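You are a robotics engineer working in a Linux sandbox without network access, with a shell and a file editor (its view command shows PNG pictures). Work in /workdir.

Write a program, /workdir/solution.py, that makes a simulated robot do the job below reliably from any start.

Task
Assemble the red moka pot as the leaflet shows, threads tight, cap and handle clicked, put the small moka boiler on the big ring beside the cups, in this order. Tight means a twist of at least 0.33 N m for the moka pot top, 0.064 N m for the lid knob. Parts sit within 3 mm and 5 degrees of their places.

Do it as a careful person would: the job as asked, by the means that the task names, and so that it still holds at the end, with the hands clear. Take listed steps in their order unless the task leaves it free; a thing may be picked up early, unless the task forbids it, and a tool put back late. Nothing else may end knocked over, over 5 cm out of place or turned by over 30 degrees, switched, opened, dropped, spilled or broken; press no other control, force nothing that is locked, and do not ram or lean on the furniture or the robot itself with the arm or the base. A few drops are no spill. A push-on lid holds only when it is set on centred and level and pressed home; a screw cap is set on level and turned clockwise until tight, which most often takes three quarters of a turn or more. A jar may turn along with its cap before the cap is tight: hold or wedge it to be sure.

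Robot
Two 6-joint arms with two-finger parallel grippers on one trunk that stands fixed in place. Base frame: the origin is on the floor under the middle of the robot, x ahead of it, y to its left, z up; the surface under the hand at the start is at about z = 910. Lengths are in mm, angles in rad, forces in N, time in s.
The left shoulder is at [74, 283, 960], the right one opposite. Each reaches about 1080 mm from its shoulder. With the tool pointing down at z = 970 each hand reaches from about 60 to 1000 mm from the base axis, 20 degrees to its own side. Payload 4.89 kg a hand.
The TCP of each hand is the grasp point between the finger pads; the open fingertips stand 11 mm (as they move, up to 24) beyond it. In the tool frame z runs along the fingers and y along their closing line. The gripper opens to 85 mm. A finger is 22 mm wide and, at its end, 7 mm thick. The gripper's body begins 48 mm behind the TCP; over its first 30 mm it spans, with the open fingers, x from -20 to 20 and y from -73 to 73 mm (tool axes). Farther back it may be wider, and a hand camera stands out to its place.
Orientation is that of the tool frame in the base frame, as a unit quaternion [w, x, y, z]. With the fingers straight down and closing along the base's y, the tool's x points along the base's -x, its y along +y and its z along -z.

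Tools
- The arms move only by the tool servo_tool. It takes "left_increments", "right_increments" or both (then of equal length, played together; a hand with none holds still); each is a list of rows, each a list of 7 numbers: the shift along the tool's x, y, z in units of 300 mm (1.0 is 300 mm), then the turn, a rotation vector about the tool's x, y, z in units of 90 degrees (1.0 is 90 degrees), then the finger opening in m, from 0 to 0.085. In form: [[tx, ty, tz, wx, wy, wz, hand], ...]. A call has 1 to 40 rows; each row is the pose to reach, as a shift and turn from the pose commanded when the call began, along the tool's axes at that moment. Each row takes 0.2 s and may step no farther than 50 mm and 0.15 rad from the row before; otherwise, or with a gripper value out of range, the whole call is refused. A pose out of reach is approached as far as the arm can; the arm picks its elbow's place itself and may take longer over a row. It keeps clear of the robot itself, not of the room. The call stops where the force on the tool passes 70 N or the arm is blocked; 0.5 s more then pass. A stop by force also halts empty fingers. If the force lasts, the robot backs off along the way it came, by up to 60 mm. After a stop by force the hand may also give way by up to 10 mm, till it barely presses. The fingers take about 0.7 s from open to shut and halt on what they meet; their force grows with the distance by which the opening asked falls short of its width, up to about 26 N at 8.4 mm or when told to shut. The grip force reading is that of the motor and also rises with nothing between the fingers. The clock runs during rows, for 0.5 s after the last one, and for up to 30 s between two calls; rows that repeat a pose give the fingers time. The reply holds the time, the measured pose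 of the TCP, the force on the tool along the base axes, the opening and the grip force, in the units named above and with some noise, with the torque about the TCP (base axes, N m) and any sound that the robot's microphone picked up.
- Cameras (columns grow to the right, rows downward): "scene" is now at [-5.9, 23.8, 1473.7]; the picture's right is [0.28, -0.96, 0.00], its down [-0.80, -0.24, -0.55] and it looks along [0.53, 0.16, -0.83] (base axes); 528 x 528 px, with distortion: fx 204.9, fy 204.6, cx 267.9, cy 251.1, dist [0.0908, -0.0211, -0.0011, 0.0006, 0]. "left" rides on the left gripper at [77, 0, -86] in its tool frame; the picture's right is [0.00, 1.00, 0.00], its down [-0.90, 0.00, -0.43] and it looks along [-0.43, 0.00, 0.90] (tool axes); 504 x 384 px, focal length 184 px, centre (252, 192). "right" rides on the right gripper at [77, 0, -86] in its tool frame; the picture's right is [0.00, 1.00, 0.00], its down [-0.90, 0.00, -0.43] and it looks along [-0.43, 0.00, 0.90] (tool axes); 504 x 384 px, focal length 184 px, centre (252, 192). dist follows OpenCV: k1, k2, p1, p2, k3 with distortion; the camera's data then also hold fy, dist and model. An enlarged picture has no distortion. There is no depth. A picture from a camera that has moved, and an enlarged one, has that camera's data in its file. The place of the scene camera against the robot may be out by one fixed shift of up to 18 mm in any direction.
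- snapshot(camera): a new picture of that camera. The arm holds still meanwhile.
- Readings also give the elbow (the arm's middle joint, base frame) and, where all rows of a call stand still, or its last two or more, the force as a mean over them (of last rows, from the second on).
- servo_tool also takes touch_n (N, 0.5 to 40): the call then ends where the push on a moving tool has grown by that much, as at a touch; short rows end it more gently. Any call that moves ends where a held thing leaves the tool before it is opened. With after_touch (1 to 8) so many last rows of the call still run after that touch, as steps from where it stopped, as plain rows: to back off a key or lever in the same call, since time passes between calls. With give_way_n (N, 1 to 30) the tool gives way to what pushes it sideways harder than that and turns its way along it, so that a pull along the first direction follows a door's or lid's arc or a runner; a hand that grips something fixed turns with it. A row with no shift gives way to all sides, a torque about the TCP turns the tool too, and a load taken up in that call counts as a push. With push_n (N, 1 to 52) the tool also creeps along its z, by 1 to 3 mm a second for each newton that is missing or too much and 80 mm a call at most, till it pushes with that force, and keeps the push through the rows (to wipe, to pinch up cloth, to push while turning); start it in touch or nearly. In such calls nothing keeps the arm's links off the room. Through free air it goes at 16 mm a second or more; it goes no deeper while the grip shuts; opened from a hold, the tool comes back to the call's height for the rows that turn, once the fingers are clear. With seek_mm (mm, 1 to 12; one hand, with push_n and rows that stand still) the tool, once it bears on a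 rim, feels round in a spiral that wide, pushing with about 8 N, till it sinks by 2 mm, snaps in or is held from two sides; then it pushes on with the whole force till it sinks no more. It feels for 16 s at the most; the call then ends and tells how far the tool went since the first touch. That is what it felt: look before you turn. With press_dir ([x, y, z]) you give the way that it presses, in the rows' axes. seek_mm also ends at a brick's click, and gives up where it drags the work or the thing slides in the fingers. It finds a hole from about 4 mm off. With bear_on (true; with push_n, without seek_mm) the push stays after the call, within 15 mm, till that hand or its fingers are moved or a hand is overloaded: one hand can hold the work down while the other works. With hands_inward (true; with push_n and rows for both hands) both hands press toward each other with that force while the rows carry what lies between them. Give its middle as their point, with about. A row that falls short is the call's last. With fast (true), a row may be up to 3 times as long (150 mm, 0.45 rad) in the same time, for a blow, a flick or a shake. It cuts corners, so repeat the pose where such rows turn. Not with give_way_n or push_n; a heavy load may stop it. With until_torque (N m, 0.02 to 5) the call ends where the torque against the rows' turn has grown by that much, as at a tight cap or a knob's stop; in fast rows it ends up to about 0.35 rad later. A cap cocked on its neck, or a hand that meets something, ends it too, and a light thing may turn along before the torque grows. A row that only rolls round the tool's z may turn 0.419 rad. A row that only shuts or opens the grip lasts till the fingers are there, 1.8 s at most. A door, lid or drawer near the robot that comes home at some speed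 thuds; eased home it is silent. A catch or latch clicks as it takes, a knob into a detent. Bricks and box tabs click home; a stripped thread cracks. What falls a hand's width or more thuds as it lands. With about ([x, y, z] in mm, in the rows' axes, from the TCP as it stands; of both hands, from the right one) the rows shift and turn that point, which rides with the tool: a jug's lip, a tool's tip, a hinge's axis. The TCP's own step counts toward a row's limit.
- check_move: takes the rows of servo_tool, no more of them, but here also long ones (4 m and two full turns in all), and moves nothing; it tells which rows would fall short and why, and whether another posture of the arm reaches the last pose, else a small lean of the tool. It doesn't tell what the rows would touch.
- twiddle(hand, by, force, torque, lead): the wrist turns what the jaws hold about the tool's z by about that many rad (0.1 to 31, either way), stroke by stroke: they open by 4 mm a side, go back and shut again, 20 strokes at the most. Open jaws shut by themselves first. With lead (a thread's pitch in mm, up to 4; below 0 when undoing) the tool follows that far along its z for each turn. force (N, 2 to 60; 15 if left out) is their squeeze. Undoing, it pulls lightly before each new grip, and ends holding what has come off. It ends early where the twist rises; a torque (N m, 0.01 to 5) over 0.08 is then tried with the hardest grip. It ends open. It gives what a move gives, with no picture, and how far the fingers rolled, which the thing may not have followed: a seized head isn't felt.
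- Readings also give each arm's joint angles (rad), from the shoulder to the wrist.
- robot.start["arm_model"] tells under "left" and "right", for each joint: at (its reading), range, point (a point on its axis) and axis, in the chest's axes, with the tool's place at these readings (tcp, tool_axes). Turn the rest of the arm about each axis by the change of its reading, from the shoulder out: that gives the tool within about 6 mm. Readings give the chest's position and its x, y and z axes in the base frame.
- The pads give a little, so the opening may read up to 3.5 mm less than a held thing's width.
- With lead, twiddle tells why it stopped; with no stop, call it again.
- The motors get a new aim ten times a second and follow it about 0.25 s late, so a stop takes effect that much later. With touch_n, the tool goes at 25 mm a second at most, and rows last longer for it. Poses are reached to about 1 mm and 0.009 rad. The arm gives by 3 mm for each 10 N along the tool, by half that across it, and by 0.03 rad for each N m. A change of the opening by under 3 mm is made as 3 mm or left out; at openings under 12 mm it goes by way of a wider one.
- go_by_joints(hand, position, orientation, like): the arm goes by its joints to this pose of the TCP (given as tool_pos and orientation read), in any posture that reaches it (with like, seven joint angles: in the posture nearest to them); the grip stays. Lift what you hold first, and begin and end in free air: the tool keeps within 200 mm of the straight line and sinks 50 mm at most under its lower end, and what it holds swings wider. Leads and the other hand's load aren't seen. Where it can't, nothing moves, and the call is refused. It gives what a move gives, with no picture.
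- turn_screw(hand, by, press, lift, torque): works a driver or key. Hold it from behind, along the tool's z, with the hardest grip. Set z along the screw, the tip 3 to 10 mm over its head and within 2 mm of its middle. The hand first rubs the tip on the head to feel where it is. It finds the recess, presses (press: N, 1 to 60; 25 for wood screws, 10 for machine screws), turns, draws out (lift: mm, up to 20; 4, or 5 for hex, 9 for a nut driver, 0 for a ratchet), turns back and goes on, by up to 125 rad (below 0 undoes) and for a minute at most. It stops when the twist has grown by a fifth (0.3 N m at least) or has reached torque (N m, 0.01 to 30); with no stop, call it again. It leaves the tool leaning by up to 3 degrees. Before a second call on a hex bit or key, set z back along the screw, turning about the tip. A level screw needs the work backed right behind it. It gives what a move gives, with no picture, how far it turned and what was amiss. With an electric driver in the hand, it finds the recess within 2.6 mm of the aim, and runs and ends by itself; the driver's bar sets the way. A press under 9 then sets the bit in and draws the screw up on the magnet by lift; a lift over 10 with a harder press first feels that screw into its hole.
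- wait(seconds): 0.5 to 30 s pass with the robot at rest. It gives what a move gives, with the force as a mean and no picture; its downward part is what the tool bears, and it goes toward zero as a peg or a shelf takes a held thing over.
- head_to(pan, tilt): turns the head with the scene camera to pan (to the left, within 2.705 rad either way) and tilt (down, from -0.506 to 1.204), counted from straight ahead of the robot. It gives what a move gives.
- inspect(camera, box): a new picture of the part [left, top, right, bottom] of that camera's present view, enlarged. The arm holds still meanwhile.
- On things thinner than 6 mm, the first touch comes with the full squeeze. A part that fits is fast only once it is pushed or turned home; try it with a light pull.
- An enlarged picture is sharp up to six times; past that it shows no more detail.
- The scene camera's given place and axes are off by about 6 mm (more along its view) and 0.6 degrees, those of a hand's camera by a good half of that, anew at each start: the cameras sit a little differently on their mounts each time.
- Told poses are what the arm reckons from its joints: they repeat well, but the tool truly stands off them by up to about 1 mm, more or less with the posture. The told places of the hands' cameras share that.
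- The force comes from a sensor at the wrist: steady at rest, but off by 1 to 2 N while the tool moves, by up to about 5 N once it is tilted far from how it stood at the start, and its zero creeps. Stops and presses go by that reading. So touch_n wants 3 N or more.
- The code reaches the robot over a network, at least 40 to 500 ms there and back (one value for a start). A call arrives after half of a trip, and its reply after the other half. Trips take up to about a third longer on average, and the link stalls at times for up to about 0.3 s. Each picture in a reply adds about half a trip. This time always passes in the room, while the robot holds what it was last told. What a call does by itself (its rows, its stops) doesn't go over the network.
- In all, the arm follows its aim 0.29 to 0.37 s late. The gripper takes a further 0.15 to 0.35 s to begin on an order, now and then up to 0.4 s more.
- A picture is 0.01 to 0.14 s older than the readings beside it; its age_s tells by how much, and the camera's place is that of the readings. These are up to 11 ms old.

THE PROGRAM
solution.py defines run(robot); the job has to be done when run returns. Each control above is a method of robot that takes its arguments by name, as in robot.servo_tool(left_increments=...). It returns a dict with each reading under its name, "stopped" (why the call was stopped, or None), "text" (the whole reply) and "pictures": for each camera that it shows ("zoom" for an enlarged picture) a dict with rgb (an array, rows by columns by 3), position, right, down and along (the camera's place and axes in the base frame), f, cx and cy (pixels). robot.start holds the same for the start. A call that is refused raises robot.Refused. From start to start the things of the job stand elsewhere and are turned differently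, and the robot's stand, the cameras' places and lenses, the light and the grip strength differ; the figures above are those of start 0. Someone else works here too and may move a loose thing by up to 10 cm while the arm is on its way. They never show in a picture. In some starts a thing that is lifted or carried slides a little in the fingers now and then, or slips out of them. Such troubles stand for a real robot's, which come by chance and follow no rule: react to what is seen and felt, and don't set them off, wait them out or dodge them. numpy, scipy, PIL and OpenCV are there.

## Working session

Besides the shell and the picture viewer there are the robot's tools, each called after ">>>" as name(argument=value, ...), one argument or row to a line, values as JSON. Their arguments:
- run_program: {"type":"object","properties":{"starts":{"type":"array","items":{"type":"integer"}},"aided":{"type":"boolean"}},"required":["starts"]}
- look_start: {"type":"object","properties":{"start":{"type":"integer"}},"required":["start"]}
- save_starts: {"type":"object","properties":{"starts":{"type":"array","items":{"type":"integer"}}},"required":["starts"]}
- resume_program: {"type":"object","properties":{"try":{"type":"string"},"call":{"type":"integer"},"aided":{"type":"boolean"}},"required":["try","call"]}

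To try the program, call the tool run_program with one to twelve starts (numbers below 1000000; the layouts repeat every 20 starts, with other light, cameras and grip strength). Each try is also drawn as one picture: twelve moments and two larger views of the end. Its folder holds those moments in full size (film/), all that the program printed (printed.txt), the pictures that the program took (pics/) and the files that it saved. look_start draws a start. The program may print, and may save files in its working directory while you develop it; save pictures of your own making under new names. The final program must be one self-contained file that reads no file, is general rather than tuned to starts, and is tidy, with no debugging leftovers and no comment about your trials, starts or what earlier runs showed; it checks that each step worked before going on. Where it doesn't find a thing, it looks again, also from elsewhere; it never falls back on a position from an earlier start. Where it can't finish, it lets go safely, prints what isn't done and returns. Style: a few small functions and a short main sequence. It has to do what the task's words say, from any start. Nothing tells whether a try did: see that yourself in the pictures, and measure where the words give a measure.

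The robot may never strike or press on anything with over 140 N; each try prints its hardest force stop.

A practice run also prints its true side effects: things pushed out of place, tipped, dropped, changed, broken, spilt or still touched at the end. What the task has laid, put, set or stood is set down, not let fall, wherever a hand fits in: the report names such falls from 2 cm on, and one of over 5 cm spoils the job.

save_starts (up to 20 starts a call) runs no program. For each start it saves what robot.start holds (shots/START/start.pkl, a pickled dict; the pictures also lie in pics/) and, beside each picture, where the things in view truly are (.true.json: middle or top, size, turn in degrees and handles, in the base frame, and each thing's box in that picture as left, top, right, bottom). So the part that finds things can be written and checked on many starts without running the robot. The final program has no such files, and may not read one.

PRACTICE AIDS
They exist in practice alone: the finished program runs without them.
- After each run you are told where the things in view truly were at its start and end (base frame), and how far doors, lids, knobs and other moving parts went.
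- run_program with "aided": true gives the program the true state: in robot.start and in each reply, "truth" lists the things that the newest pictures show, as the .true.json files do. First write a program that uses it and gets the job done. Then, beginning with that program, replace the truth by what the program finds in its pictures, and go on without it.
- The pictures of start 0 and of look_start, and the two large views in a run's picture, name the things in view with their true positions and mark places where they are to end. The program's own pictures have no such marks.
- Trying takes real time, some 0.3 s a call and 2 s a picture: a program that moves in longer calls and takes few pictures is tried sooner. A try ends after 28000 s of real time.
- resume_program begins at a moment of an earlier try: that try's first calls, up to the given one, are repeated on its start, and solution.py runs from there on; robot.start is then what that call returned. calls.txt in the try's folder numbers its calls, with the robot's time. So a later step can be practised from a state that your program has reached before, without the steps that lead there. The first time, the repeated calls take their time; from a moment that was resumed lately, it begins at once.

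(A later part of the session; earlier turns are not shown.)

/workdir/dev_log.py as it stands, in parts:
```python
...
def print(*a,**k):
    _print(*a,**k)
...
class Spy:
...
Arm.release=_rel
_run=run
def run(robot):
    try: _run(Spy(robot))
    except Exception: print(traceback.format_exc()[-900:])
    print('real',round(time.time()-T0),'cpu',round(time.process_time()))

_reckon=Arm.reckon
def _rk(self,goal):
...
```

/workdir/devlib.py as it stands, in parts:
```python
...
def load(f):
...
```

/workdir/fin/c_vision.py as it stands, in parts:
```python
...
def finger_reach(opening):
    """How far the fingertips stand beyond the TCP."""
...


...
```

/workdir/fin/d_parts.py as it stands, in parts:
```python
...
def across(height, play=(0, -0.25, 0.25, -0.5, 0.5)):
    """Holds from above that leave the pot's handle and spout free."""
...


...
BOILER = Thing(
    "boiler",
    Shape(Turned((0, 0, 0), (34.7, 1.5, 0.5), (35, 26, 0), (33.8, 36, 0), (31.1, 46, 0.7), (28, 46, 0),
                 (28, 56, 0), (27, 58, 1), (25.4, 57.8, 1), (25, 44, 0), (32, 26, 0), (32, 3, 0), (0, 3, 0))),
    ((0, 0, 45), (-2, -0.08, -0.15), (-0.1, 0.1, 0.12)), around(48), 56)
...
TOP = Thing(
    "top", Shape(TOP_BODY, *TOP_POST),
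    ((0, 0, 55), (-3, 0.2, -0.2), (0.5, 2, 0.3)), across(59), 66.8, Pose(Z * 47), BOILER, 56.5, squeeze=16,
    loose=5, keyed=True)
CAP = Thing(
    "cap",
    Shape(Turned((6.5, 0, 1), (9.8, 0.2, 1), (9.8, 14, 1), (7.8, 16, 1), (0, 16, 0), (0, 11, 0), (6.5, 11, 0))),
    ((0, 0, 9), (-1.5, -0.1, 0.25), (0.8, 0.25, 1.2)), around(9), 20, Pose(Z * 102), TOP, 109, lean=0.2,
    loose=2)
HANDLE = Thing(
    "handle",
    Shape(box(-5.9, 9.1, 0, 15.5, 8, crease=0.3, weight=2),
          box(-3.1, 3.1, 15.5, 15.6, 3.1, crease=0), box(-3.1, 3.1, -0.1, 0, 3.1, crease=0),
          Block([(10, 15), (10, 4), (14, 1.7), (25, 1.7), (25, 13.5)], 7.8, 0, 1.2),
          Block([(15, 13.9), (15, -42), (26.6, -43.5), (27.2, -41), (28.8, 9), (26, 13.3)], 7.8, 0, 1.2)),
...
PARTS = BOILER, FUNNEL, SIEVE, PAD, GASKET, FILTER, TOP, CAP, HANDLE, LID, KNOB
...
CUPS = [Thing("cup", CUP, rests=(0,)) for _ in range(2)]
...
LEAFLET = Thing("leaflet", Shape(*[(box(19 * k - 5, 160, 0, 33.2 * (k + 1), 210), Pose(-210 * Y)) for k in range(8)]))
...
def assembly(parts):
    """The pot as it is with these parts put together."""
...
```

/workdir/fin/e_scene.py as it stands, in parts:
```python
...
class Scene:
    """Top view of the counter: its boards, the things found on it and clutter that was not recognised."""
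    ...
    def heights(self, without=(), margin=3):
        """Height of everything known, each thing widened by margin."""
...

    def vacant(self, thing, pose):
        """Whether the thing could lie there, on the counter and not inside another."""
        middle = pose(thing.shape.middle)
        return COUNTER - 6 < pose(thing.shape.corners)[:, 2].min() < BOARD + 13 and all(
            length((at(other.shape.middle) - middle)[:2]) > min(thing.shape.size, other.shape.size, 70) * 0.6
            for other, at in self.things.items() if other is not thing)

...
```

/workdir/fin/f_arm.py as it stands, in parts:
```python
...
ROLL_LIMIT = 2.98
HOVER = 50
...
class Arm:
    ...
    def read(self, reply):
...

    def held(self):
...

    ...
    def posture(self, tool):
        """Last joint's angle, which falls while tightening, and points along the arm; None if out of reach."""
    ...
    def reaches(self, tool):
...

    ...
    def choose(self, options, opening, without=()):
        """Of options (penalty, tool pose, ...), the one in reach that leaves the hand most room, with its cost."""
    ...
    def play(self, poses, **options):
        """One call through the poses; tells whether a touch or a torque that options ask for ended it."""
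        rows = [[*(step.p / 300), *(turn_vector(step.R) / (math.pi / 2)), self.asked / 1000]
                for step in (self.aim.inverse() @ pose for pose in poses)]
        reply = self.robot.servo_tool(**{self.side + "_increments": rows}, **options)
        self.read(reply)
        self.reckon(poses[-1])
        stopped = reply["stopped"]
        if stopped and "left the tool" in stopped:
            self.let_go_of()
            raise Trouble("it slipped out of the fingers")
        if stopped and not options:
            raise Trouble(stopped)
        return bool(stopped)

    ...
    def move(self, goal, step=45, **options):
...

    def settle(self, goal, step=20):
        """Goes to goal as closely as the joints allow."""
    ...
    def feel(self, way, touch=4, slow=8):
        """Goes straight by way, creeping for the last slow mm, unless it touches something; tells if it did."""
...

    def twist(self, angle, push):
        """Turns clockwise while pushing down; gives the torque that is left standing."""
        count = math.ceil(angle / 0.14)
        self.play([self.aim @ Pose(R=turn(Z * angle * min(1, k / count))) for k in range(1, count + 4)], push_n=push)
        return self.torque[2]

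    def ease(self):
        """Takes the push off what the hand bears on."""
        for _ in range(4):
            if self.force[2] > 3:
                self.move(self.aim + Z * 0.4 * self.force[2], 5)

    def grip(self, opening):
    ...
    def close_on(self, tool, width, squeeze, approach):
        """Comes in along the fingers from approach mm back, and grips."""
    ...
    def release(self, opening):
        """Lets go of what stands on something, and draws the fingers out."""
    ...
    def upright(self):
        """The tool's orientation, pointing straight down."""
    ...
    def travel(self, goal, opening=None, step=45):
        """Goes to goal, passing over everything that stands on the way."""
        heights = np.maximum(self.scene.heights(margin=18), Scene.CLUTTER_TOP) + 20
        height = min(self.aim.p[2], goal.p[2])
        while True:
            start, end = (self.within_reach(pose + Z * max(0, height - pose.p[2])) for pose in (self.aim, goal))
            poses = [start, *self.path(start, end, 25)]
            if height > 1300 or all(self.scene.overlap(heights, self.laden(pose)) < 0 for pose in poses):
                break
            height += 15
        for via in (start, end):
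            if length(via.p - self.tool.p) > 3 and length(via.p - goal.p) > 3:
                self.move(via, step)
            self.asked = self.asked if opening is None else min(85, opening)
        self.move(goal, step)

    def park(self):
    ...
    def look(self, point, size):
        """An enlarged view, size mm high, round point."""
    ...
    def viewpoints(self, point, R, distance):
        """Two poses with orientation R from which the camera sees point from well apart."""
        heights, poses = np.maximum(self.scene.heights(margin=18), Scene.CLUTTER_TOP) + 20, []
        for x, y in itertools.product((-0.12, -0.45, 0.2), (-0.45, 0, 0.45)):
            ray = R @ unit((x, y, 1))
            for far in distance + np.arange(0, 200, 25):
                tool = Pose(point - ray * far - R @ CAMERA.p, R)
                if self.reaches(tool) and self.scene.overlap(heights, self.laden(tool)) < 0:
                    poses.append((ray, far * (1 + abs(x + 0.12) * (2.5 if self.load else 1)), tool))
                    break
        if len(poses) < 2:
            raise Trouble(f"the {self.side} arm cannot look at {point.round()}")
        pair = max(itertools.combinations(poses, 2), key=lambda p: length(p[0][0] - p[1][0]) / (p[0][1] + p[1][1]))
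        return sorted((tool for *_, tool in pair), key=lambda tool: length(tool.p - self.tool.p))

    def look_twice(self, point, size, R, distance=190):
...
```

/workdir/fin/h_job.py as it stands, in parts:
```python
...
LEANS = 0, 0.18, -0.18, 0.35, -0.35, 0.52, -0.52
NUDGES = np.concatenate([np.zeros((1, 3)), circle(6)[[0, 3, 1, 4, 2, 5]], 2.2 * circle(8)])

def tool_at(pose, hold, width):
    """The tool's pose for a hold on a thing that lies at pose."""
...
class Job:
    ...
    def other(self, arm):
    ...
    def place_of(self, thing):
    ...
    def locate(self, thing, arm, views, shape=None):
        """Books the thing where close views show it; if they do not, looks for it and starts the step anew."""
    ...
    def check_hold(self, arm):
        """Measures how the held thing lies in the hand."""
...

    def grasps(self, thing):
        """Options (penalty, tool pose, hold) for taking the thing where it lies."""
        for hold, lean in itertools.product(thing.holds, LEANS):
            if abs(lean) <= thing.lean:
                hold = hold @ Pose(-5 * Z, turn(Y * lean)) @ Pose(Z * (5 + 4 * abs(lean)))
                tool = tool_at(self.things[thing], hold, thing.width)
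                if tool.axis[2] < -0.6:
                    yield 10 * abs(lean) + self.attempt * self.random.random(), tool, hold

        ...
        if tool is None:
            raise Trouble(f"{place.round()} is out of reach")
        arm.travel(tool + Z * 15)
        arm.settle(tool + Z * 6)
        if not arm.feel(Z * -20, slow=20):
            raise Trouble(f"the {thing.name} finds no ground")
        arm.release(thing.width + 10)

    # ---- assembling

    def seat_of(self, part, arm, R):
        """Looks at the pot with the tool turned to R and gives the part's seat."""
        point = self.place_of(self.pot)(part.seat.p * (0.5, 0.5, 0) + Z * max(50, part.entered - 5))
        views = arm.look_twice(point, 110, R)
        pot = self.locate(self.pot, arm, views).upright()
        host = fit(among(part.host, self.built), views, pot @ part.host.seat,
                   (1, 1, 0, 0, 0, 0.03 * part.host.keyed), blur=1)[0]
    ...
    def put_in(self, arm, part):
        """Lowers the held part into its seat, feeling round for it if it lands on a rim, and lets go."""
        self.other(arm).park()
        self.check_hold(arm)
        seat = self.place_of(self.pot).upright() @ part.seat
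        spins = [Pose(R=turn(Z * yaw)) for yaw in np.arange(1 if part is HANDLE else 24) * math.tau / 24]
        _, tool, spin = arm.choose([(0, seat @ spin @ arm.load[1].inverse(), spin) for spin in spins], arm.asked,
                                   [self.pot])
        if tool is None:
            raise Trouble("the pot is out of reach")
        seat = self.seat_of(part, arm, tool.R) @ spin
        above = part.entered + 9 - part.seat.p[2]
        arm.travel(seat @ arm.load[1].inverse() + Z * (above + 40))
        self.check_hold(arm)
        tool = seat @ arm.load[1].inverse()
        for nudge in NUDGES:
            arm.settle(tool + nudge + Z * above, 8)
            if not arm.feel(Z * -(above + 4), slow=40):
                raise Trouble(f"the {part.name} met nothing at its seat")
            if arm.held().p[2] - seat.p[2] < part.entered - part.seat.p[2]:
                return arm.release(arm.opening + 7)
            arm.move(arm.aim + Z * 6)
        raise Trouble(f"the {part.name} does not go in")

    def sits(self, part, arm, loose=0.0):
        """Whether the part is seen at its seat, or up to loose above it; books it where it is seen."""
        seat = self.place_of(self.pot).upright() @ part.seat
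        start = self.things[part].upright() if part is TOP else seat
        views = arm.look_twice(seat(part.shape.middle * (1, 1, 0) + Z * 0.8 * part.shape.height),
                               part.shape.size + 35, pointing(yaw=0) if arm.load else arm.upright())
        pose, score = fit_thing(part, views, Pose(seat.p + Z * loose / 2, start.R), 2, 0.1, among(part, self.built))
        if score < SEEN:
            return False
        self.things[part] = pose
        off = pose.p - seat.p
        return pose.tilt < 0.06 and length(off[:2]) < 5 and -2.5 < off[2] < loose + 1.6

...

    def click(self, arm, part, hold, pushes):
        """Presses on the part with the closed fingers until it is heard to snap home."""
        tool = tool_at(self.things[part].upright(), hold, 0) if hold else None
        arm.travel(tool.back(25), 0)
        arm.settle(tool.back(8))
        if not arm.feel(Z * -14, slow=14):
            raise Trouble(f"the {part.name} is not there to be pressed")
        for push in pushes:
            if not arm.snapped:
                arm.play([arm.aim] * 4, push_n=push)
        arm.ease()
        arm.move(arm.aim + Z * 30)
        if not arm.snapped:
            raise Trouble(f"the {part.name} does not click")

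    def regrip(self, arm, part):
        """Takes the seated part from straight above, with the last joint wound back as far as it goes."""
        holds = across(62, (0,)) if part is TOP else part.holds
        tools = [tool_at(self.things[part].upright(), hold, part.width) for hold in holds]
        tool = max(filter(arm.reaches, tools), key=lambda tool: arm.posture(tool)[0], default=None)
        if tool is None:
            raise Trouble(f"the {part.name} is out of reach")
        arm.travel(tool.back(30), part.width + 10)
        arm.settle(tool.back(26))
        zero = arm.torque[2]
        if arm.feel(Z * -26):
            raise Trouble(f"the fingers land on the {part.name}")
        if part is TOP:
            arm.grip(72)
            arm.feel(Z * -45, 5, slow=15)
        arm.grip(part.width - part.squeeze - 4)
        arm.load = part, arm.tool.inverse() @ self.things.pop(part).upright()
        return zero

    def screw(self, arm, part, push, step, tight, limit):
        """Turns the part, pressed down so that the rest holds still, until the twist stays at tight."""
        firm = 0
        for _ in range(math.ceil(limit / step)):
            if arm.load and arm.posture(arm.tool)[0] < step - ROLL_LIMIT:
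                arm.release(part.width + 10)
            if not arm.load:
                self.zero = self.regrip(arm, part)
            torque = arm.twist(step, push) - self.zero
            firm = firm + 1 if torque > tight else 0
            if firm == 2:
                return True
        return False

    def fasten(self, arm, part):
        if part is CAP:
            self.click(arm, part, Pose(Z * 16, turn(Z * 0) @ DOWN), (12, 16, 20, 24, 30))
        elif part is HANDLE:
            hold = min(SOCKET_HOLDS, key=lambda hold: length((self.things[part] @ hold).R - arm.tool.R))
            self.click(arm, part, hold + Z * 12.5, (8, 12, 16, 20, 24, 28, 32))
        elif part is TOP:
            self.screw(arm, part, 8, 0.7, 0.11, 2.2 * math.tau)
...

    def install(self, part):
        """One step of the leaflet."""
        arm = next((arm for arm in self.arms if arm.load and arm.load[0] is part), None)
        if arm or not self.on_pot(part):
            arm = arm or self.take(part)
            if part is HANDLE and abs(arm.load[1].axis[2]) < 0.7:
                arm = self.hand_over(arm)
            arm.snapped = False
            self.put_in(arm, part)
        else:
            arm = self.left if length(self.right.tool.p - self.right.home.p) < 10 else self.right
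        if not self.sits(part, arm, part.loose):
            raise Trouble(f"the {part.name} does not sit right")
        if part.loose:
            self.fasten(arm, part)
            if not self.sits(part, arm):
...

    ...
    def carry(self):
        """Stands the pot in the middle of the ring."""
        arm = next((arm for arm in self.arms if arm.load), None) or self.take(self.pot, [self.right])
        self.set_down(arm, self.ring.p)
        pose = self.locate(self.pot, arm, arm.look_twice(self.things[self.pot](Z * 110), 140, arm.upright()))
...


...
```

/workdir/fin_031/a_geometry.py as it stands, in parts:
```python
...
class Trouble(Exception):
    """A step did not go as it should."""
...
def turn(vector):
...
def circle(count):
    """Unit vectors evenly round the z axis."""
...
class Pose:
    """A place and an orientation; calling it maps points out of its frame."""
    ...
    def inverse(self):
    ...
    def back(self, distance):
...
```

```bash
cd /workdir && python3 - <<'E'
p='fin/f_arm.py'; s=open(p).read()
s=s.replace('''        reply = self.robot.servo_tool(**{self.side + "_increments": rows}, **options)
''','''        try:
            reply = self.robot.servo_tool(**{self.side + "_increments": rows}, **options)
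        except self.robot.Refused as refusal:
            raise Trouble(str(refusal)) from None
''')
a=s.index('    def twist(self'); b=s.index('    def ease(self')
s=s[:a]+'''    def roll(self, angle, count, **options):
        """Turns clockwise on the spot, in count steps."""
        self.play([self.aim @ Pose(R=turn(Z * angle * (k + 1) / count)) for k in range(count)], **options)

'''+s[b:]
s=s.replace('''        heights = np.maximum(self.scene.heights(margin=18), Scene.CLUTTER_TOP) + 20
        height = min''','''        heights = self.scene.ceiling()
        height = min''')
s=s.replace("heights, poses = np.maximum(self.scene.heights(margin=18), Scene.CLUTTER_TOP) + 20, []","heights, poses = self.scene.ceiling(), []")
open(p,'w').write(s)
p='fin/e_scene.py'; s=open(p).read()
s=s.replace('''    def vacant(self''','''    def ceiling(self):
        """The height above which a hand may move fast."""
        return np.maximum(self.heights(margin=18), self.CLUTTER_TOP) + 20

    def vacant(self''')
open(p,'w').write(s)

p='fin/h_job.py'; s=open(p).read()
s=s.replace("NUDGES = np.concatenate([np.zeros((1, 3)), circle(6)[[0, 3, 1, 4, 2, 5]], 2.2 * circle(8)])",
"NUDGES = np.r_[np.zeros((1, 3)), circle(6)[[0, 3, 1, 4, 2, 5]]]\nSPINS = [Pose(R=turn(Z * angle)) for angle in np.arange(24) * math.tau / 24]")
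a=s.index('    def grasps(self'); b=s.index('    # ---- assembling')
s=s[:a]+'''    def grasps(self, thing, arm, goal):
        """Options (penalty, tool pose, hold) for taking the thing where it lies and bringing it to goal."""
        for hold, lean in itertools.product(thing.holds, LEANS):
            if abs(lean) <= thing.lean:
                hold = hold @ Pose(-5 * Z, turn(Y * lean)) @ Pose(Z * (5 + 4 * abs(lean)))
                tool = tool_at(self.things[thing], hold, thing.width)
                if tool.axis[2] < -0.6 and (goal is None or any(
                        arm.reaches(tool_at(goal @ spin, hold, thing.width) + Z * 40) for spin in SPINS[::2])):
                    yield 10 * abs(lean) + self.attempt * self.random.random(), tool, hold

    def take(self, thing, goal, favourite):
        """Picks the thing up and gives the arm that holds it."""
        pose, opening, size = self.place_of(thing), min(85, thing.width + 12), 1.25 * thing.shape.size + 20

        def plan(arms):
            cost, tool, hold, arm = min(((*arm.choose(self.grasps(thing, arm, goal), opening, [thing]), arm)
                                         for arm in arms), key=lambda plan: plan[0] - 6 * (plan[3] is favourite))
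            if tool is None:
                del self.things[thing]
                raise Trouble(f"the {thing.name} is out of reach")
            return arm, tool, hold

        arm, tool, hold = plan(self.arms)
        self.other(arm).park()
        arm.asked = opening
        views = arm.look_twice(pose(thing.shape.middle), size, tool.R)
        pose = self.locate(thing, arm, views)
        arm, tool, hold = plan([arm])
        arm.travel(tool.back(HOVER))
        pose = self.locate(thing, arm, views + [arm.look(pose(thing.shape.middle), size)])
        arm.close_on(tool_at(pose, hold, thing.width), thing.width, thing.squeeze, HOVER - 8)
        inside = arm.tool.inverse() @ self.things.pop(thing)
        arm.load = thing, inside + Y * -inside(hold.p)[1]
        arm.move(arm.aim + Z * 15, 5)
        return arm

    def set_down(self, arm, goal):
        """Stands what the arm holds at goal, turned any way that suits the hand."""
        self.check_hold(arm)
        thing, inside = arm.load
        tool = arm.choose([(0, goal @ spin @ inside.inverse(), spin) for spin in SPINS], arm.asked)[1]
        if tool is None:
            raise Trouble(f"{goal.p.round()} is out of reach")
        arm.travel(tool + Z * 15)
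        arm.settle(tool + Z * 12)
        if not arm.feel(Z * -24, slow=24):
            raise Trouble(f"the {thing.name} finds no ground")
        arm.release(thing.width + 10)

'''+s[b:]
s=s.replace('''        spins = [Pose(R=turn(Z * yaw)) for yaw in np.arange(1 if part is HANDLE else 24) * math.tau / 24]
''','''        spins = SPINS[:1] if part is HANDLE else SPINS
''')
a=s.index("        above = part.entered + 9"); b=s.index('    def sits(self')
s=s[:a]+'''        entry = part.entered - part.seat.p[2]
        clear = max(entry + 25, 70 - part.seat.p[2])
        arm.travel(seat @ arm.load[1].inverse() + Z * (clear + 15))
        self.check_hold(arm)
        tool = seat @ arm.load[1].inverse()
        arm.settle(tool + Z * clear)
        if arm.feel(Z * (entry + 9 - clear), slow=0):
            raise Trouble(f"the {part.name} lands on something")
        for nudge in NUDGES:
            arm.settle(tool + nudge + Z * (entry + 9), 8)
            if not arm.feel(Z * -(entry + 13), slow=40):
                raise Trouble(f"the {part.name} meets nothing at its seat")
            if arm.held().p[2] - seat.p[2] < entry:
                return arm.release(arm.opening + 7)
            arm.move(arm.aim + Z * 6)
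        raise Trouble(f"the {part.name} does not go in")

'''+s[b:]
s=s.replace('''    def click(self, arm, part, hold, pushes):''','''    def click(self, arm, part, point, R, pushes):''')
s=s.replace("        tool = tool_at(self.things[part].upright(), hold, 0) if hold else None\n","        tool = Pose(self.things[part].upright()(point), R).back(finger_reach(0))\n")
a=s.index("    def regrip(self"); b=s.index('    def install(self')
s=s[:a]+'''    def regrip(self, arm, part):
        """Takes the seated part from straight above, with the last joint wound back as far as it goes."""
        holds = across(62, (0,)) if part is TOP else part.holds
        tools = [tool_at(self.things[part].upright(), hold, part.width) for hold in holds]
        tool = max(filter(arm.reaches, tools), key=lambda tool: arm.posture(tool)[0], default=None)
        if tool is None:
            raise Trouble(f"the {part.name} is out of reach")
        arm.travel(Pose(tool.back(32).p, arm.upright()), part.width + 10)
        angle = arm.posture(arm.aim)[0] - arm.posture(tool)[0]
        arm.roll(angle, int(abs(angle) / 0.4) + 1)
        arm.settle(tool.back(26))
        self.zero = arm.torque[2]
        if arm.feel(Z * -26):
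            raise Trouble(f"the fingers land on the {part.name}")
        if part is TOP:
            arm.grip(72)
            arm.feel(Z * -45, 5, slow=15)
        arm.grip(part.width - part.squeeze - 4)
        if not -5 < arm.opening - part.width < 8:
            raise Trouble(f"the fingers do not close on the {part.name}")
        arm.load = part, arm.tool.inverse() @ self.things.pop(part).upright()

    def screw(self, arm, part, push, stroke, tight, strokes):
        """Turns the part, pressed down so that the rest holds still, until the twist twice comes to tight."""
        firm = 0
        for _ in range(strokes):
            if arm.load and arm.posture(arm.tool)[0] < stroke - ROLL_LIMIT:
                arm.release(part.width + 10)
            if not arm.load:
                self.regrip(arm, part)
            arm.roll(stroke, 5, push_n=push)
            firm = firm + 1 if arm.torque[2] - self.zero > tight else 0
            if firm == 2:
                return True
        return False

    def face_robot(self, arm):
        """Turns the pot, held by its top, so that the post faces the robot."""
        arm.ease()
        post = arm.held().R[:, 0]
        angles = math.pi - math.atan2(post[1], post[0]) + np.array([0, 0.2, -0.2])
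        tools = [Pose(arm.aim.p, turn(Z * angle) @ arm.aim.R) for angle in angles]
        arm.move(next(filter(arm.reaches, tools), arm.aim))

    def fasten(self, arm, part):
        """Clicks or screws a seated part home."""
        if part is CAP:
            return self.click(arm, part, Z * 16, arm.upright(), (12, 16, 20, 24, 30))
        if part is HANDLE:
            return self.click(arm, part, (6.5, 0, 15.5), arm.upright(), (8, 12, 16, 20, 24, 28, 32))
        try:
            if part is TOP:
                self.screw(arm, part, 8, 0.7, 0.11, 17)
                tight = self.screw(arm, part, 46, 0.1, 0.42, 8) or self.screw(arm, part, 52, 0.1, 0.4, 8)
                self.face_robot(arm)
            else:
                tight = self.screw(arm, part, 10, 0.7, 0.08, 40)
        finally:
            if arm.load:
                arm.release(part.width + 10)
        if not tight:
            raise Trouble(f"the {part.name} does not get tight")

'''+s[b:]
s=s.replace('''            arm = arm or self.take(part)
''','''            seat = self.place_of(self.pot).upright() @ part.seat
            arm = arm or (self.take(part, None, self.right) if part is HANDLE else self.take(part, seat, self.left))
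''')
s=s.replace('''        arm = next((arm for arm in self.arms if arm.load), None) or self.take(self.pot, [self.right])
        self.set_down(arm, self.ring.p)''','''        arm = next((arm for arm in self.arms if arm.load), None) or self.take(self.pot, self.ring, self.right)
        self.set_down(arm, self.ring)''')
open(p,'w').write(s)

p='dev_log.py'; s=open(p).read()
a=s.index('_reckon=Arm.reckon')
s=s[:a]
s=s.replace('''_run=run
def run(robot):
    try: _run(Spy(robot))
''','''class Abort(BaseException): pass
ATTEMPTS=4; OVER=[0]; STATE=None; HOOK=None
_over=Job.look_over
def _ov(self,*a,**k):
    OVER[0]+=1
    if OVER[0]>3: raise Abort('too many surveys')
    return _over(self,*a,**k)
Job.look_over=_ov
def key(t): return 'pot' if t.name=='pot' else ([*PARTS,*CUPS,LEAFLET].index(t))
_persist=Job.persist
def _ps(self,step,*a):
    global STATE
    tag=a[0].name.replace(' ','') if a else step.__name__
    if STATE:
        if tag!=STATE['tag']: return
        S=STATE; STATE=None; self.built=list(PARTS[:S['n']]); self.pot=assembly(self.built) if S['n']>1 else BOILER
        self.scene.floor,self.scene.clutter=S['floor'].astype(np.float32),S['clutter'].astype(np.float32)/255; self.ring=Pose(*S['ring'])
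        for k,v in S['things'].items(): self.things[self.pot if k=='pot' else [*PARTS,*CUPS,LEAFLET][k]]=Pose(*v)
        for arm,(m,w,aim,asked) in zip(self.arms,S['arms']): arm.mount,arm.white,arm.aim,arm.asked=m,w,Pose(*aim),asked
        COUNT[1]=S['call']
        if HOOK: HOOK(self)
    if self.ring: pickle.dump(dict(tag=tag,call=COUNT[1],n=len(self.built),floor=self.scene.floor.astype(np.int16),clutter=(self.scene.clutter*255).astype(np.uint8),ring=(self.ring.p,self.ring.R),
        things={key(k):(v.p,v.R) for k,v in self.things.items()},arms=[(x.mount,x.white,(x.aim.p,x.aim.R),x.asked) for x in self.arms]),open(f'state_{tag}.pkl','wb'))
    return _persist(self,step,*a)
Job.persist=_ps
_run=run
def run(robot):
    try: _run(Spy(robot))
    except Abort as e: print('abort',e)
''')
open(p,'w').write(s)
E
cat > rs.sh <<'E'
#!/bin/bash
# rs.sh RUN TAG [extra dev files]: builds a solution that goes on from that state
R=$1; T=$2; shift 2
python3 - <<P
import pickle,zlib,base64
b=open('runs/$R/state_$T.pkl','rb').read(); print('resume $R call',pickle.loads(b)['call'])
open('dev_state.py','w').write('import zlib,base64\nSTATE=pickle.loads(zlib.decompress(base64.b64decode(%r)))\n'%base64.b64encode(zlib.compress(b)))
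P
./mk2.sh dev_log.py dev_state.py "$@"
E
chmod +x rs.sh; ./mk2.sh dev_log.py; sed -n '/def install/,$p' fin/h_job.py
```

```text
    def install(self, part):
        """One step of the leaflet."""
        arm = next((arm for arm in self.arms if arm.load and arm.load[0] is part), None)
        if arm or not self.on_pot(part):
            seat = self.place_of(self.pot).upright() @ part.seat
            arm = arm or (self.take(part, None, self.right) if part is HANDLE else self.take(part, seat, self.left))
            if part is HANDLE and abs(arm.load[1].axis[2]) < 0.7:
                arm = self.hand_over(arm)
            arm.snapped = False
            self.put_in(arm, part)
        else:
            arm = self.left if length(self.right.tool.p - self.right.home.p) < 10 else self.right
        if not self.sits(part, arm, part.loose):
            raise Trouble(f"the {part.name} does not sit right")
        if part.loose:
            self.fasten(arm, part)
            if not self.sits(part, arm):
                raise Trouble(f"the {part.name} is not home")
        pose, pot = self.things.pop(part), self.things.pop(self.pot)
        self.built.append(part)
        self.pot = assembly(self.built)
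        self.things[self.pot] = pose @ part.seat.inverse() if part is TOP else pot

    def on_pot(self, part):
        return part in self.things and length(self.things[part].p - self.place_of(self.pot)(part.seat.p)) < 12

    def carry(self):
        """Stands the pot in the middle of the ring."""
        arm = next((arm for arm in self.arms if arm.load), None) or self.take(self.pot, self.ring, self.right)
        self.set_down(arm, self.ring)
        pose = self.locate(self.pot, arm, arm.look_twice(self.things[self.pot](Z * 110), 140, arm.upright()))
        if length((pose.p - self.ring.p)[:2]) > 3 or pose.tilt > 0.05:
            raise Trouble("the pot is not in the middle of the ring")


def run(robot):
    job = Job(robot)
    job.persist(job.survey)
    for part in PARTS[1:]:
        job.persist(job.install, part)
    job.persist(job.carry)
    for arm in job.arms:
        arm.park()
```

>>> run_program(
  starts=[5,6,7,8],
  aided=true,
)

```text
start 5: the program ran to its end; ended at 136 s after 84 calls; force stops 0; side effects: none; picture: runs/037_start5/film.png
truly, at the start (base frame, mm): small moka boiler middle [415.0, 10.0, 939.0], turned -165.0 degrees; moka pot funnel middle [507.0, 121.0, 936.0], turned 11.0 degrees; sieve insert middle [401.0, 115.0, 918.0], turned 29.0 degrees; coffee pad middle [311.0, 64.0, 916.0], turned 49.0 degrees; rubber gasket middle [355.0, 349.0, 929.0], turned -95.0 degrees; filter disc middle [345.0, 250.0, 928.0], turned -95.0 degrees; moka pot lid middle [537.0, -219.0, 924.0], turned 15.0 degrees; moka pot top middle [403.0, -236.0, 958.0], turned 18.0 degrees; splash cap middle [370.0, -67.0, 926.0], turned -158.0 degrees; moka pot handle middle [337.0, -161.0, 926.0], turned -90.0 degrees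; lid knob middle [313.0, -27.0, 920.0], turned 154.0 degrees; big ring beside the cups top [695.0, -245.0, 912.0], turned -90.0 degrees; long beech board middle [395.0, 295.0, 924.0], turned -95.0 degrees; saucer middle [630.0, 210.0, 918.0], turned -90.0 degrees; short beech board middle [390.0, -175.0, 914.0], turned -90.0 degrees; saucer middle [650.0, 350.0, 918.0], turned -90.0 degrees
truly, at the end (base frame, mm): small moka boiler middle [415.0, 10.0, 939.0], turned -165.0 degrees; moka pot funnel middle [507.0, 121.0, 936.0], turned 11.0 degrees; sieve insert middle [401.0, 115.0, 918.0], turned 29.0 degrees; coffee pad middle [311.0, 64.0, 916.0], turned 49.0 degrees; rubber gasket middle [355.0, 349.0, 929.0], turned -95.0 degrees; filter disc middle [345.0, 250.0, 928.0], turned -95.0 degrees; moka pot lid middle [537.0, -219.0, 924.0], turned 15.0 degrees; moka pot top middle [403.0, -236.0, 958.0], turned 18.0 degrees; splash cap middle [370.0, -67.0, 926.0], turned -158.0 degrees; moka pot handle middle [337.0, -161.0, 926.0], turned -90.0 degrees; lid knob middle [313.0, -27.0, 920.0], turned 154.0 degrees; big ring beside the cups top [695.0, -245.0, 912.0], turned -90.0 degrees; moka pot leaflet middle [397.0, -575.0, 1043.0], turned -97.0 degrees
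truly, parts that move: espresso maker lid turns from 0 (shut) to 108 (open) degrees: -0 at the start, -0 to -0 on the way, -0 at the end; swing-top jar lid turns from 0 (shut) to 192 (open) degrees: 192 at the start, 192 to 192 on the way, 192 at the end; front left ring knob turns from 0 (shut) to 285 (open) degrees: 0 at the start, 0 to 0 on the way, 0 at the end; rear left ring knob turns from 0 (shut) to 285 (open) degrees: 0 at the start, 0 to 0 on the way, 0 at the end; swing-top jar clasp turns from 0 (shut) to 75 (open) degrees: 33 at the start, 33 to 33 on the way, 33 at the end
stopped in row 14 (right hand): the arm was blocked; the commanded pose is now the measured one; trying again
stopped in row 14 (right hand): the arm was blocked; the commanded pose is now the measured one; trying again
stopped in row 14 (right hand): the arm was blocked; the commanded pose is now the measured one; trying again
abort too many surveys
real 128 cpu 23

start 6: the program ran to its end; ended at 367 s after 187 calls; force stops 0; side effects: none; picture: runs/037_start6/film.png
truly, at the start (base frame, mm): small moka boiler middle [498.0, 85.0, 939.0], turned -84.0 degrees; moka pot funnel middle [563.0, 314.0, 944.0], turned 90.0 degrees; sieve insert middle [548.0, 170.0, 918.0], turned -141.0 degrees; coffee pad middle [464.0, 169.0, 916.0], turned 121.0 degrees; rubber gasket middle [429.0, 410.0, 929.0], turned -87.0 degrees; filter disc middle [434.0, 310.0, 928.0], turned -87.0 degrees; moka pot lid middle [532.0, -177.0, 927.0], turned -119.0 degrees; moka pot top middle [521.0, -15.0, 955.0], turned 38.0 degrees; splash cap middle [428.0, 26.0, 918.0], turned -14.0 degrees; moka pot handle middle [375.0, -91.0, 926.0], turned -97.0 degrees; lid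 knob middle [341.0, 93.0, 920.0], turned 46.0 degrees; big ring beside the cups top [745.0, -195.0, 912.0], turned -90.0 degrees; short beech board middle [425.0, -112.0, 914.0], turned -97.0 degrees; long beech board middle [476.0, 362.0, 924.0], turned -87.0 degrees; moka pot leaflet middle [447.0, -472.0, 1043.0], turned -98.0 degrees; saucer middle [680.0, 260.0, 918.0], turned -90.0 degrees
truly, at the end (base frame, mm): small moka boiler middle [498.0, 85.0, 939.0], turned -84.0 degrees; moka pot funnel middle [500.0, 79.0, 960.0], turned 87.0 degrees; sieve insert middle [548.0, 170.0, 918.0], turned -141.0 degrees; coffee pad middle [464.0, 169.0, 916.0], turned 121.0 degrees; rubber gasket middle [429.0, 410.0, 929.0], turned -87.0 degrees; filter disc middle [434.0, 310.0, 928.0], turned -87.0 degrees; moka pot lid middle [532.0, -177.0, 927.0], turned -119.0 degrees; moka pot top middle [521.0, -15.0, 955.0], turned 38.0 degrees; splash cap middle [428.0, 26.0, 918.0], turned -14.0 degrees; moka pot handle middle [375.0, -91.0, 926.0], turned -97.0 degrees; lid knob middle [341.0, 93.0, 920.0], turned 46.0 degrees; big ring beside the cups top [745.0, -195.0, 912.0], turned -90.0 degrees; short beech board middle [425.0, -112.0, 914.0], turned -97.0 degrees; espresso cup middle [645.0, 80.0, 938.0], turned 150.0 degrees; moka pot leaflet middle [447.0, -472.0, 1043.0], turned -98.0 degrees
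truly, parts that move: espresso maker lid turns from 0 (shut) to 108 (open) degrees: -0 at the start, -0 to -0 on the way, -0 at the end; swing-top jar lid turns from 0 (shut) to 192 (open) degrees: 192 at the start, 192 to 192 on the way, 192 at the end; timer dial turns from 0 (shut) to 300 (open) degrees: 0 at the start, 0 to 0 on the way, 0 at the end; kitchen scale tare button slides from 0 (shut) to 2 (open) mm: -0 at the start, -0 to -0 on the way, -0 at the end; top cutlery unit drawer slides from 0 (shut) to 475 (open) mm: 0 at the start, 0 to 0 on the way, 0 at the end; front left ring knob turns from 0 (shut) to 285 (open) degrees: 0 at the start, 0 to 0 on the way, 0 at the end; rear left ring knob turns from 0 (shut) to 285 (open) degrees: 0 at the start, 0 to 0 on the way, 0 at the end; swing-top jar clasp turns from 0 (shut) to 75 (open) degrees: 33 at the start, 33 to 33 on the way, 33 at the end
it slipped out of the fingers; trying again
the funnel was not where it had been seen; trying again
the funnel is not to be seen; trying again
abort too many surveys
real 771 cpu 476

start 7: the program ran to its end; ended at 1246 s after 671 calls; force stops 0; side effects: none; picture: runs/037_start7/film.png
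truly, at the start (base frame, mm): small moka boiler middle [522.0, 26.0, 939.0], turned -73.0 degrees; moka pot funnel middle [599.0, 203.0, 936.0], turned -42.0 degrees; sieve insert middle [569.0, 115.0, 924.0], turned -89.0 degrees; coffee pad middle [544.0, 347.0, 924.0], turned -110.0 degrees; rubber gasket middle [422.0, 304.0, 929.0], turned -89.0 degrees; filter disc middle [423.0, 204.0, 928.0], turned -89.0 degrees; moka pot lid middle [389.0, -279.0, 929.0], turned 87.0 degrees; moka pot top middle [635.0, -168.0, 953.0], turned -61.0 degrees; splash cap middle [391.0, 27.0, 918.0], turned -40.0 degrees; moka pot handle middle [437.0, -211.0, 926.0], turned -90.0 degrees; lid knob middle [407.0, -46.0, 920.0], turned -58.0 degrees; big ring beside the cups top [795.0, -295.0, 912.0], turned -90.0 degrees; short beech board middle [490.0, -225.0, 914.0], turned -90.0 degrees; long beech board middle [467.0, 255.0, 924.0], turned -89.0 degrees; moka pot leaflet middle [504.0, -577.0, 1043.0], turned -95.0 degrees; espresso cup middle [695.0, -20.0, 938.0], turned 150.0 degrees
truly, at the end (base frame, mm): small moka boiler middle [797.0, -297.0, 941.0], turned -3.0 degrees; moka pot funnel middle [797.0, -296.0, 946.0], turned 29.0 degrees; sieve insert middle [796.0, -296.0, 960.0], turned -16.0 degrees; coffee pad middle [796.0, -296.0, 961.0], turned -40.0 degrees; rubber gasket middle [797.0, -295.0, 972.0], turned -21.0 degrees; filter disc middle [796.0, -296.0, 974.0], turned -20.0 degrees; moka pot lid middle [796.0, -295.0, 1045.0], turned 53.0 degrees; moka pot top middle [793.0, -295.0, 999.0], turned -180.0 degrees; splash cap middle [797.0, -295.0, 1022.0], turned -40.0 degrees; moka pot handle middle [744.0, -296.0, 1004.0], turned 180.0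 degrees; lid knob middle [796.0, -295.0, 1058.0], turned -93.0 degrees; big ring beside the cups top [795.0, -295.0, 912.0], turned -90.0 degrees
truly, parts that move: swing-top jar lid turns from 0 (shut) to 192 (open) degrees: 192 at the start, 192 to 192 on the way, 192 at the end; rear left ring knob turns from 0 (shut) to 285 (open) degrees: 0 at the start, 0 to 0 on the way, 0 at the end; espresso maker lid turns from 0 (shut) to 108 (open) degrees: -0 at the start, -0 to -0 on the way, -0 at the end; kitchen scale tare button slides from 0 (shut) to 2 (open) mm: -0 at the start, -0 to -0 on the way, -0 at the end; top cutlery unit drawer slides from 0 (shut) to 475 (open) mm: 0 at the start, 0 to 0 on the way, 0 at the end; pantry cupboard drawer slides from 0 (shut) to 475 (open) mm: 0 at the start, 0 to 0 on the way, 0 at the end; oven mode dial turns from 0 (shut) to 270 (open) degrees: 0 at the start, 0 to 0 on the way, 0 at the end
it slipped out of the fingers; trying again
the filter disc was not where it had been seen; trying again
real 1333 cpu 211

start 8: the program ran to its end; ended at 715 s after 415 calls; force stops 0; side effects: none; picture: runs/037_start8/film.png
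truly, at the start (base frame, mm): small moka boiler middle [502.0, -25.0, 939.0], turned 13.0 degrees; moka pot funnel middle [528.0, 277.0, 944.0], turned -116.0 degrees; sieve insert middle [525.0, 442.0, 918.0], turned 176.0 degrees; coffee pad middle [611.0, 79.0, 916.0], turned 3.0 degrees; rubber gasket middle [445.0, 275.0, 929.0], turned -90.0 degrees; filter disc middle [445.0, 175.0, 928.0], turned -90.0 degrees; moka pot lid middle [627.0, -320.0, 924.0], turned -109.0 degrees; moka pot top middle [607.0, -165.0, 955.0], turned -122.0 degrees; splash cap middle [403.0, -5.0, 918.0], turned 17.0 degrees; moka pot handle middle [439.0, -212.0, 926.0], turned -89.0 degrees; lid knob middle [367.0, -265.0, 920.0], turned 78.0 degrees; big ring beside the cups top [795.0, -295.0, 912.0], turned -90.0 degrees; short beech board middle [492.0, -225.0, 914.0], turned -89.0 degrees; long beech board middle [490.0, 225.0, 924.0], turned -90.0 degrees; moka pot leaflet middle [497.0, -618.0, 1043.0], turned -98.0 degrees; oven mode dial middle [375.0, -330.0, 802.0], turned to 0.0 degrees (shut 0.0, open 270.0)
truly, at the end (base frame, mm): small moka boiler middle [506.0, -20.0, 939.0], turned 144.0 degrees; moka pot funnel middle [504.0, -23.0, 944.0], turned 14.0 degrees; sieve insert middle [503.0, -22.0, 958.0], turned -55.0 degrees; coffee pad middle [503.0, -22.0, 959.0], turned 135.0 degrees; rubber gasket middle [504.0, -22.0, 970.0], turned 40.0 degrees; filter disc middle [503.0, -22.0, 972.0], turned 40.0 degrees; moka pot lid middle [627.0, -320.0, 924.0], turned -109.0 degrees; moka pot top middle [500.0, -22.0, 997.0], turned -180.0 degrees; splash cap middle [504.0, -22.0, 1022.0], turned 17.0 degrees; moka pot handle middle [439.0, -212.0, 926.0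], turned -89.0 degrees; lid knob middle [367.0, -265.0, 920.0], turned 78.0 degrees; big ring beside the cups top [795.0, -295.0, 912.0], turned -90.0 degrees; short beech board middle [492.0, -225.0, 914.0], turned -89.0 degrees; long beech board middle [490.0, 225.0, 924.0], turned -90.0 degrees; espresso cup middle [695.0, -20.0, 938.0], turned 150.0 degrees; top cutlery unit drawer middle [590.0, 102.0, 780.0], slid to 0.0 (shut 0.0, open 475.0)
truly, parts that move: oven mode dial turns from 0 (shut) to 270 (open) degrees: 0 at the start, 0 to 0 on the way, 0 at the end; swing-top jar lid turns from 0 (shut) to 192 (open) degrees: 192 at the start, 192 to 192 on the way, 192 at the end; rear left ring knob turns from 0 (shut) to 285 (open) degrees: 0 at the start, 0 to 0 on the way, 0 at the end; espresso maker lid turns from 0 (shut) to 108 (open) degrees: -0 at the start, -0 to -0 on the way, -0 at the end; kitchen scale tare button slides from 0 (shut) to 2 (open) mm: -0 at the start, -0 to -0 on the way, -0 at the end; top cutlery unit drawer slides from 0 (shut) to 475 (open) mm: 0 at the start, 0 to 0 on the way, 0 at the end; pantry cupboard drawer slides from 0 (shut) to 475 (open) mm: 0 at the start, 0 to 0 on the way, 0 at the end
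the cap is not home; trying again
the cap is not home; trying again
the cap is not home; trying again
the cap is not home; trying again
Traceback (most recent call last):
  File "solution.py", line 1459, in run
    try: _run(Spy(robot))
         ~~~~^^^^^^^^^^^^
  File "solution.py", line 1362, in run
    job.persist(job.install, part)
    ~~~~~~~~~~~^^^^^^^^^^^^^^^^^^^
  File "solution.py", line 1455, in _ps
    return _persist(self,step,*a)
  File "solution.py", line 1025, in persist
    raise Trouble(problem)
<run_path>.Trouble: the cap is not home

real 753 cpu 123
```

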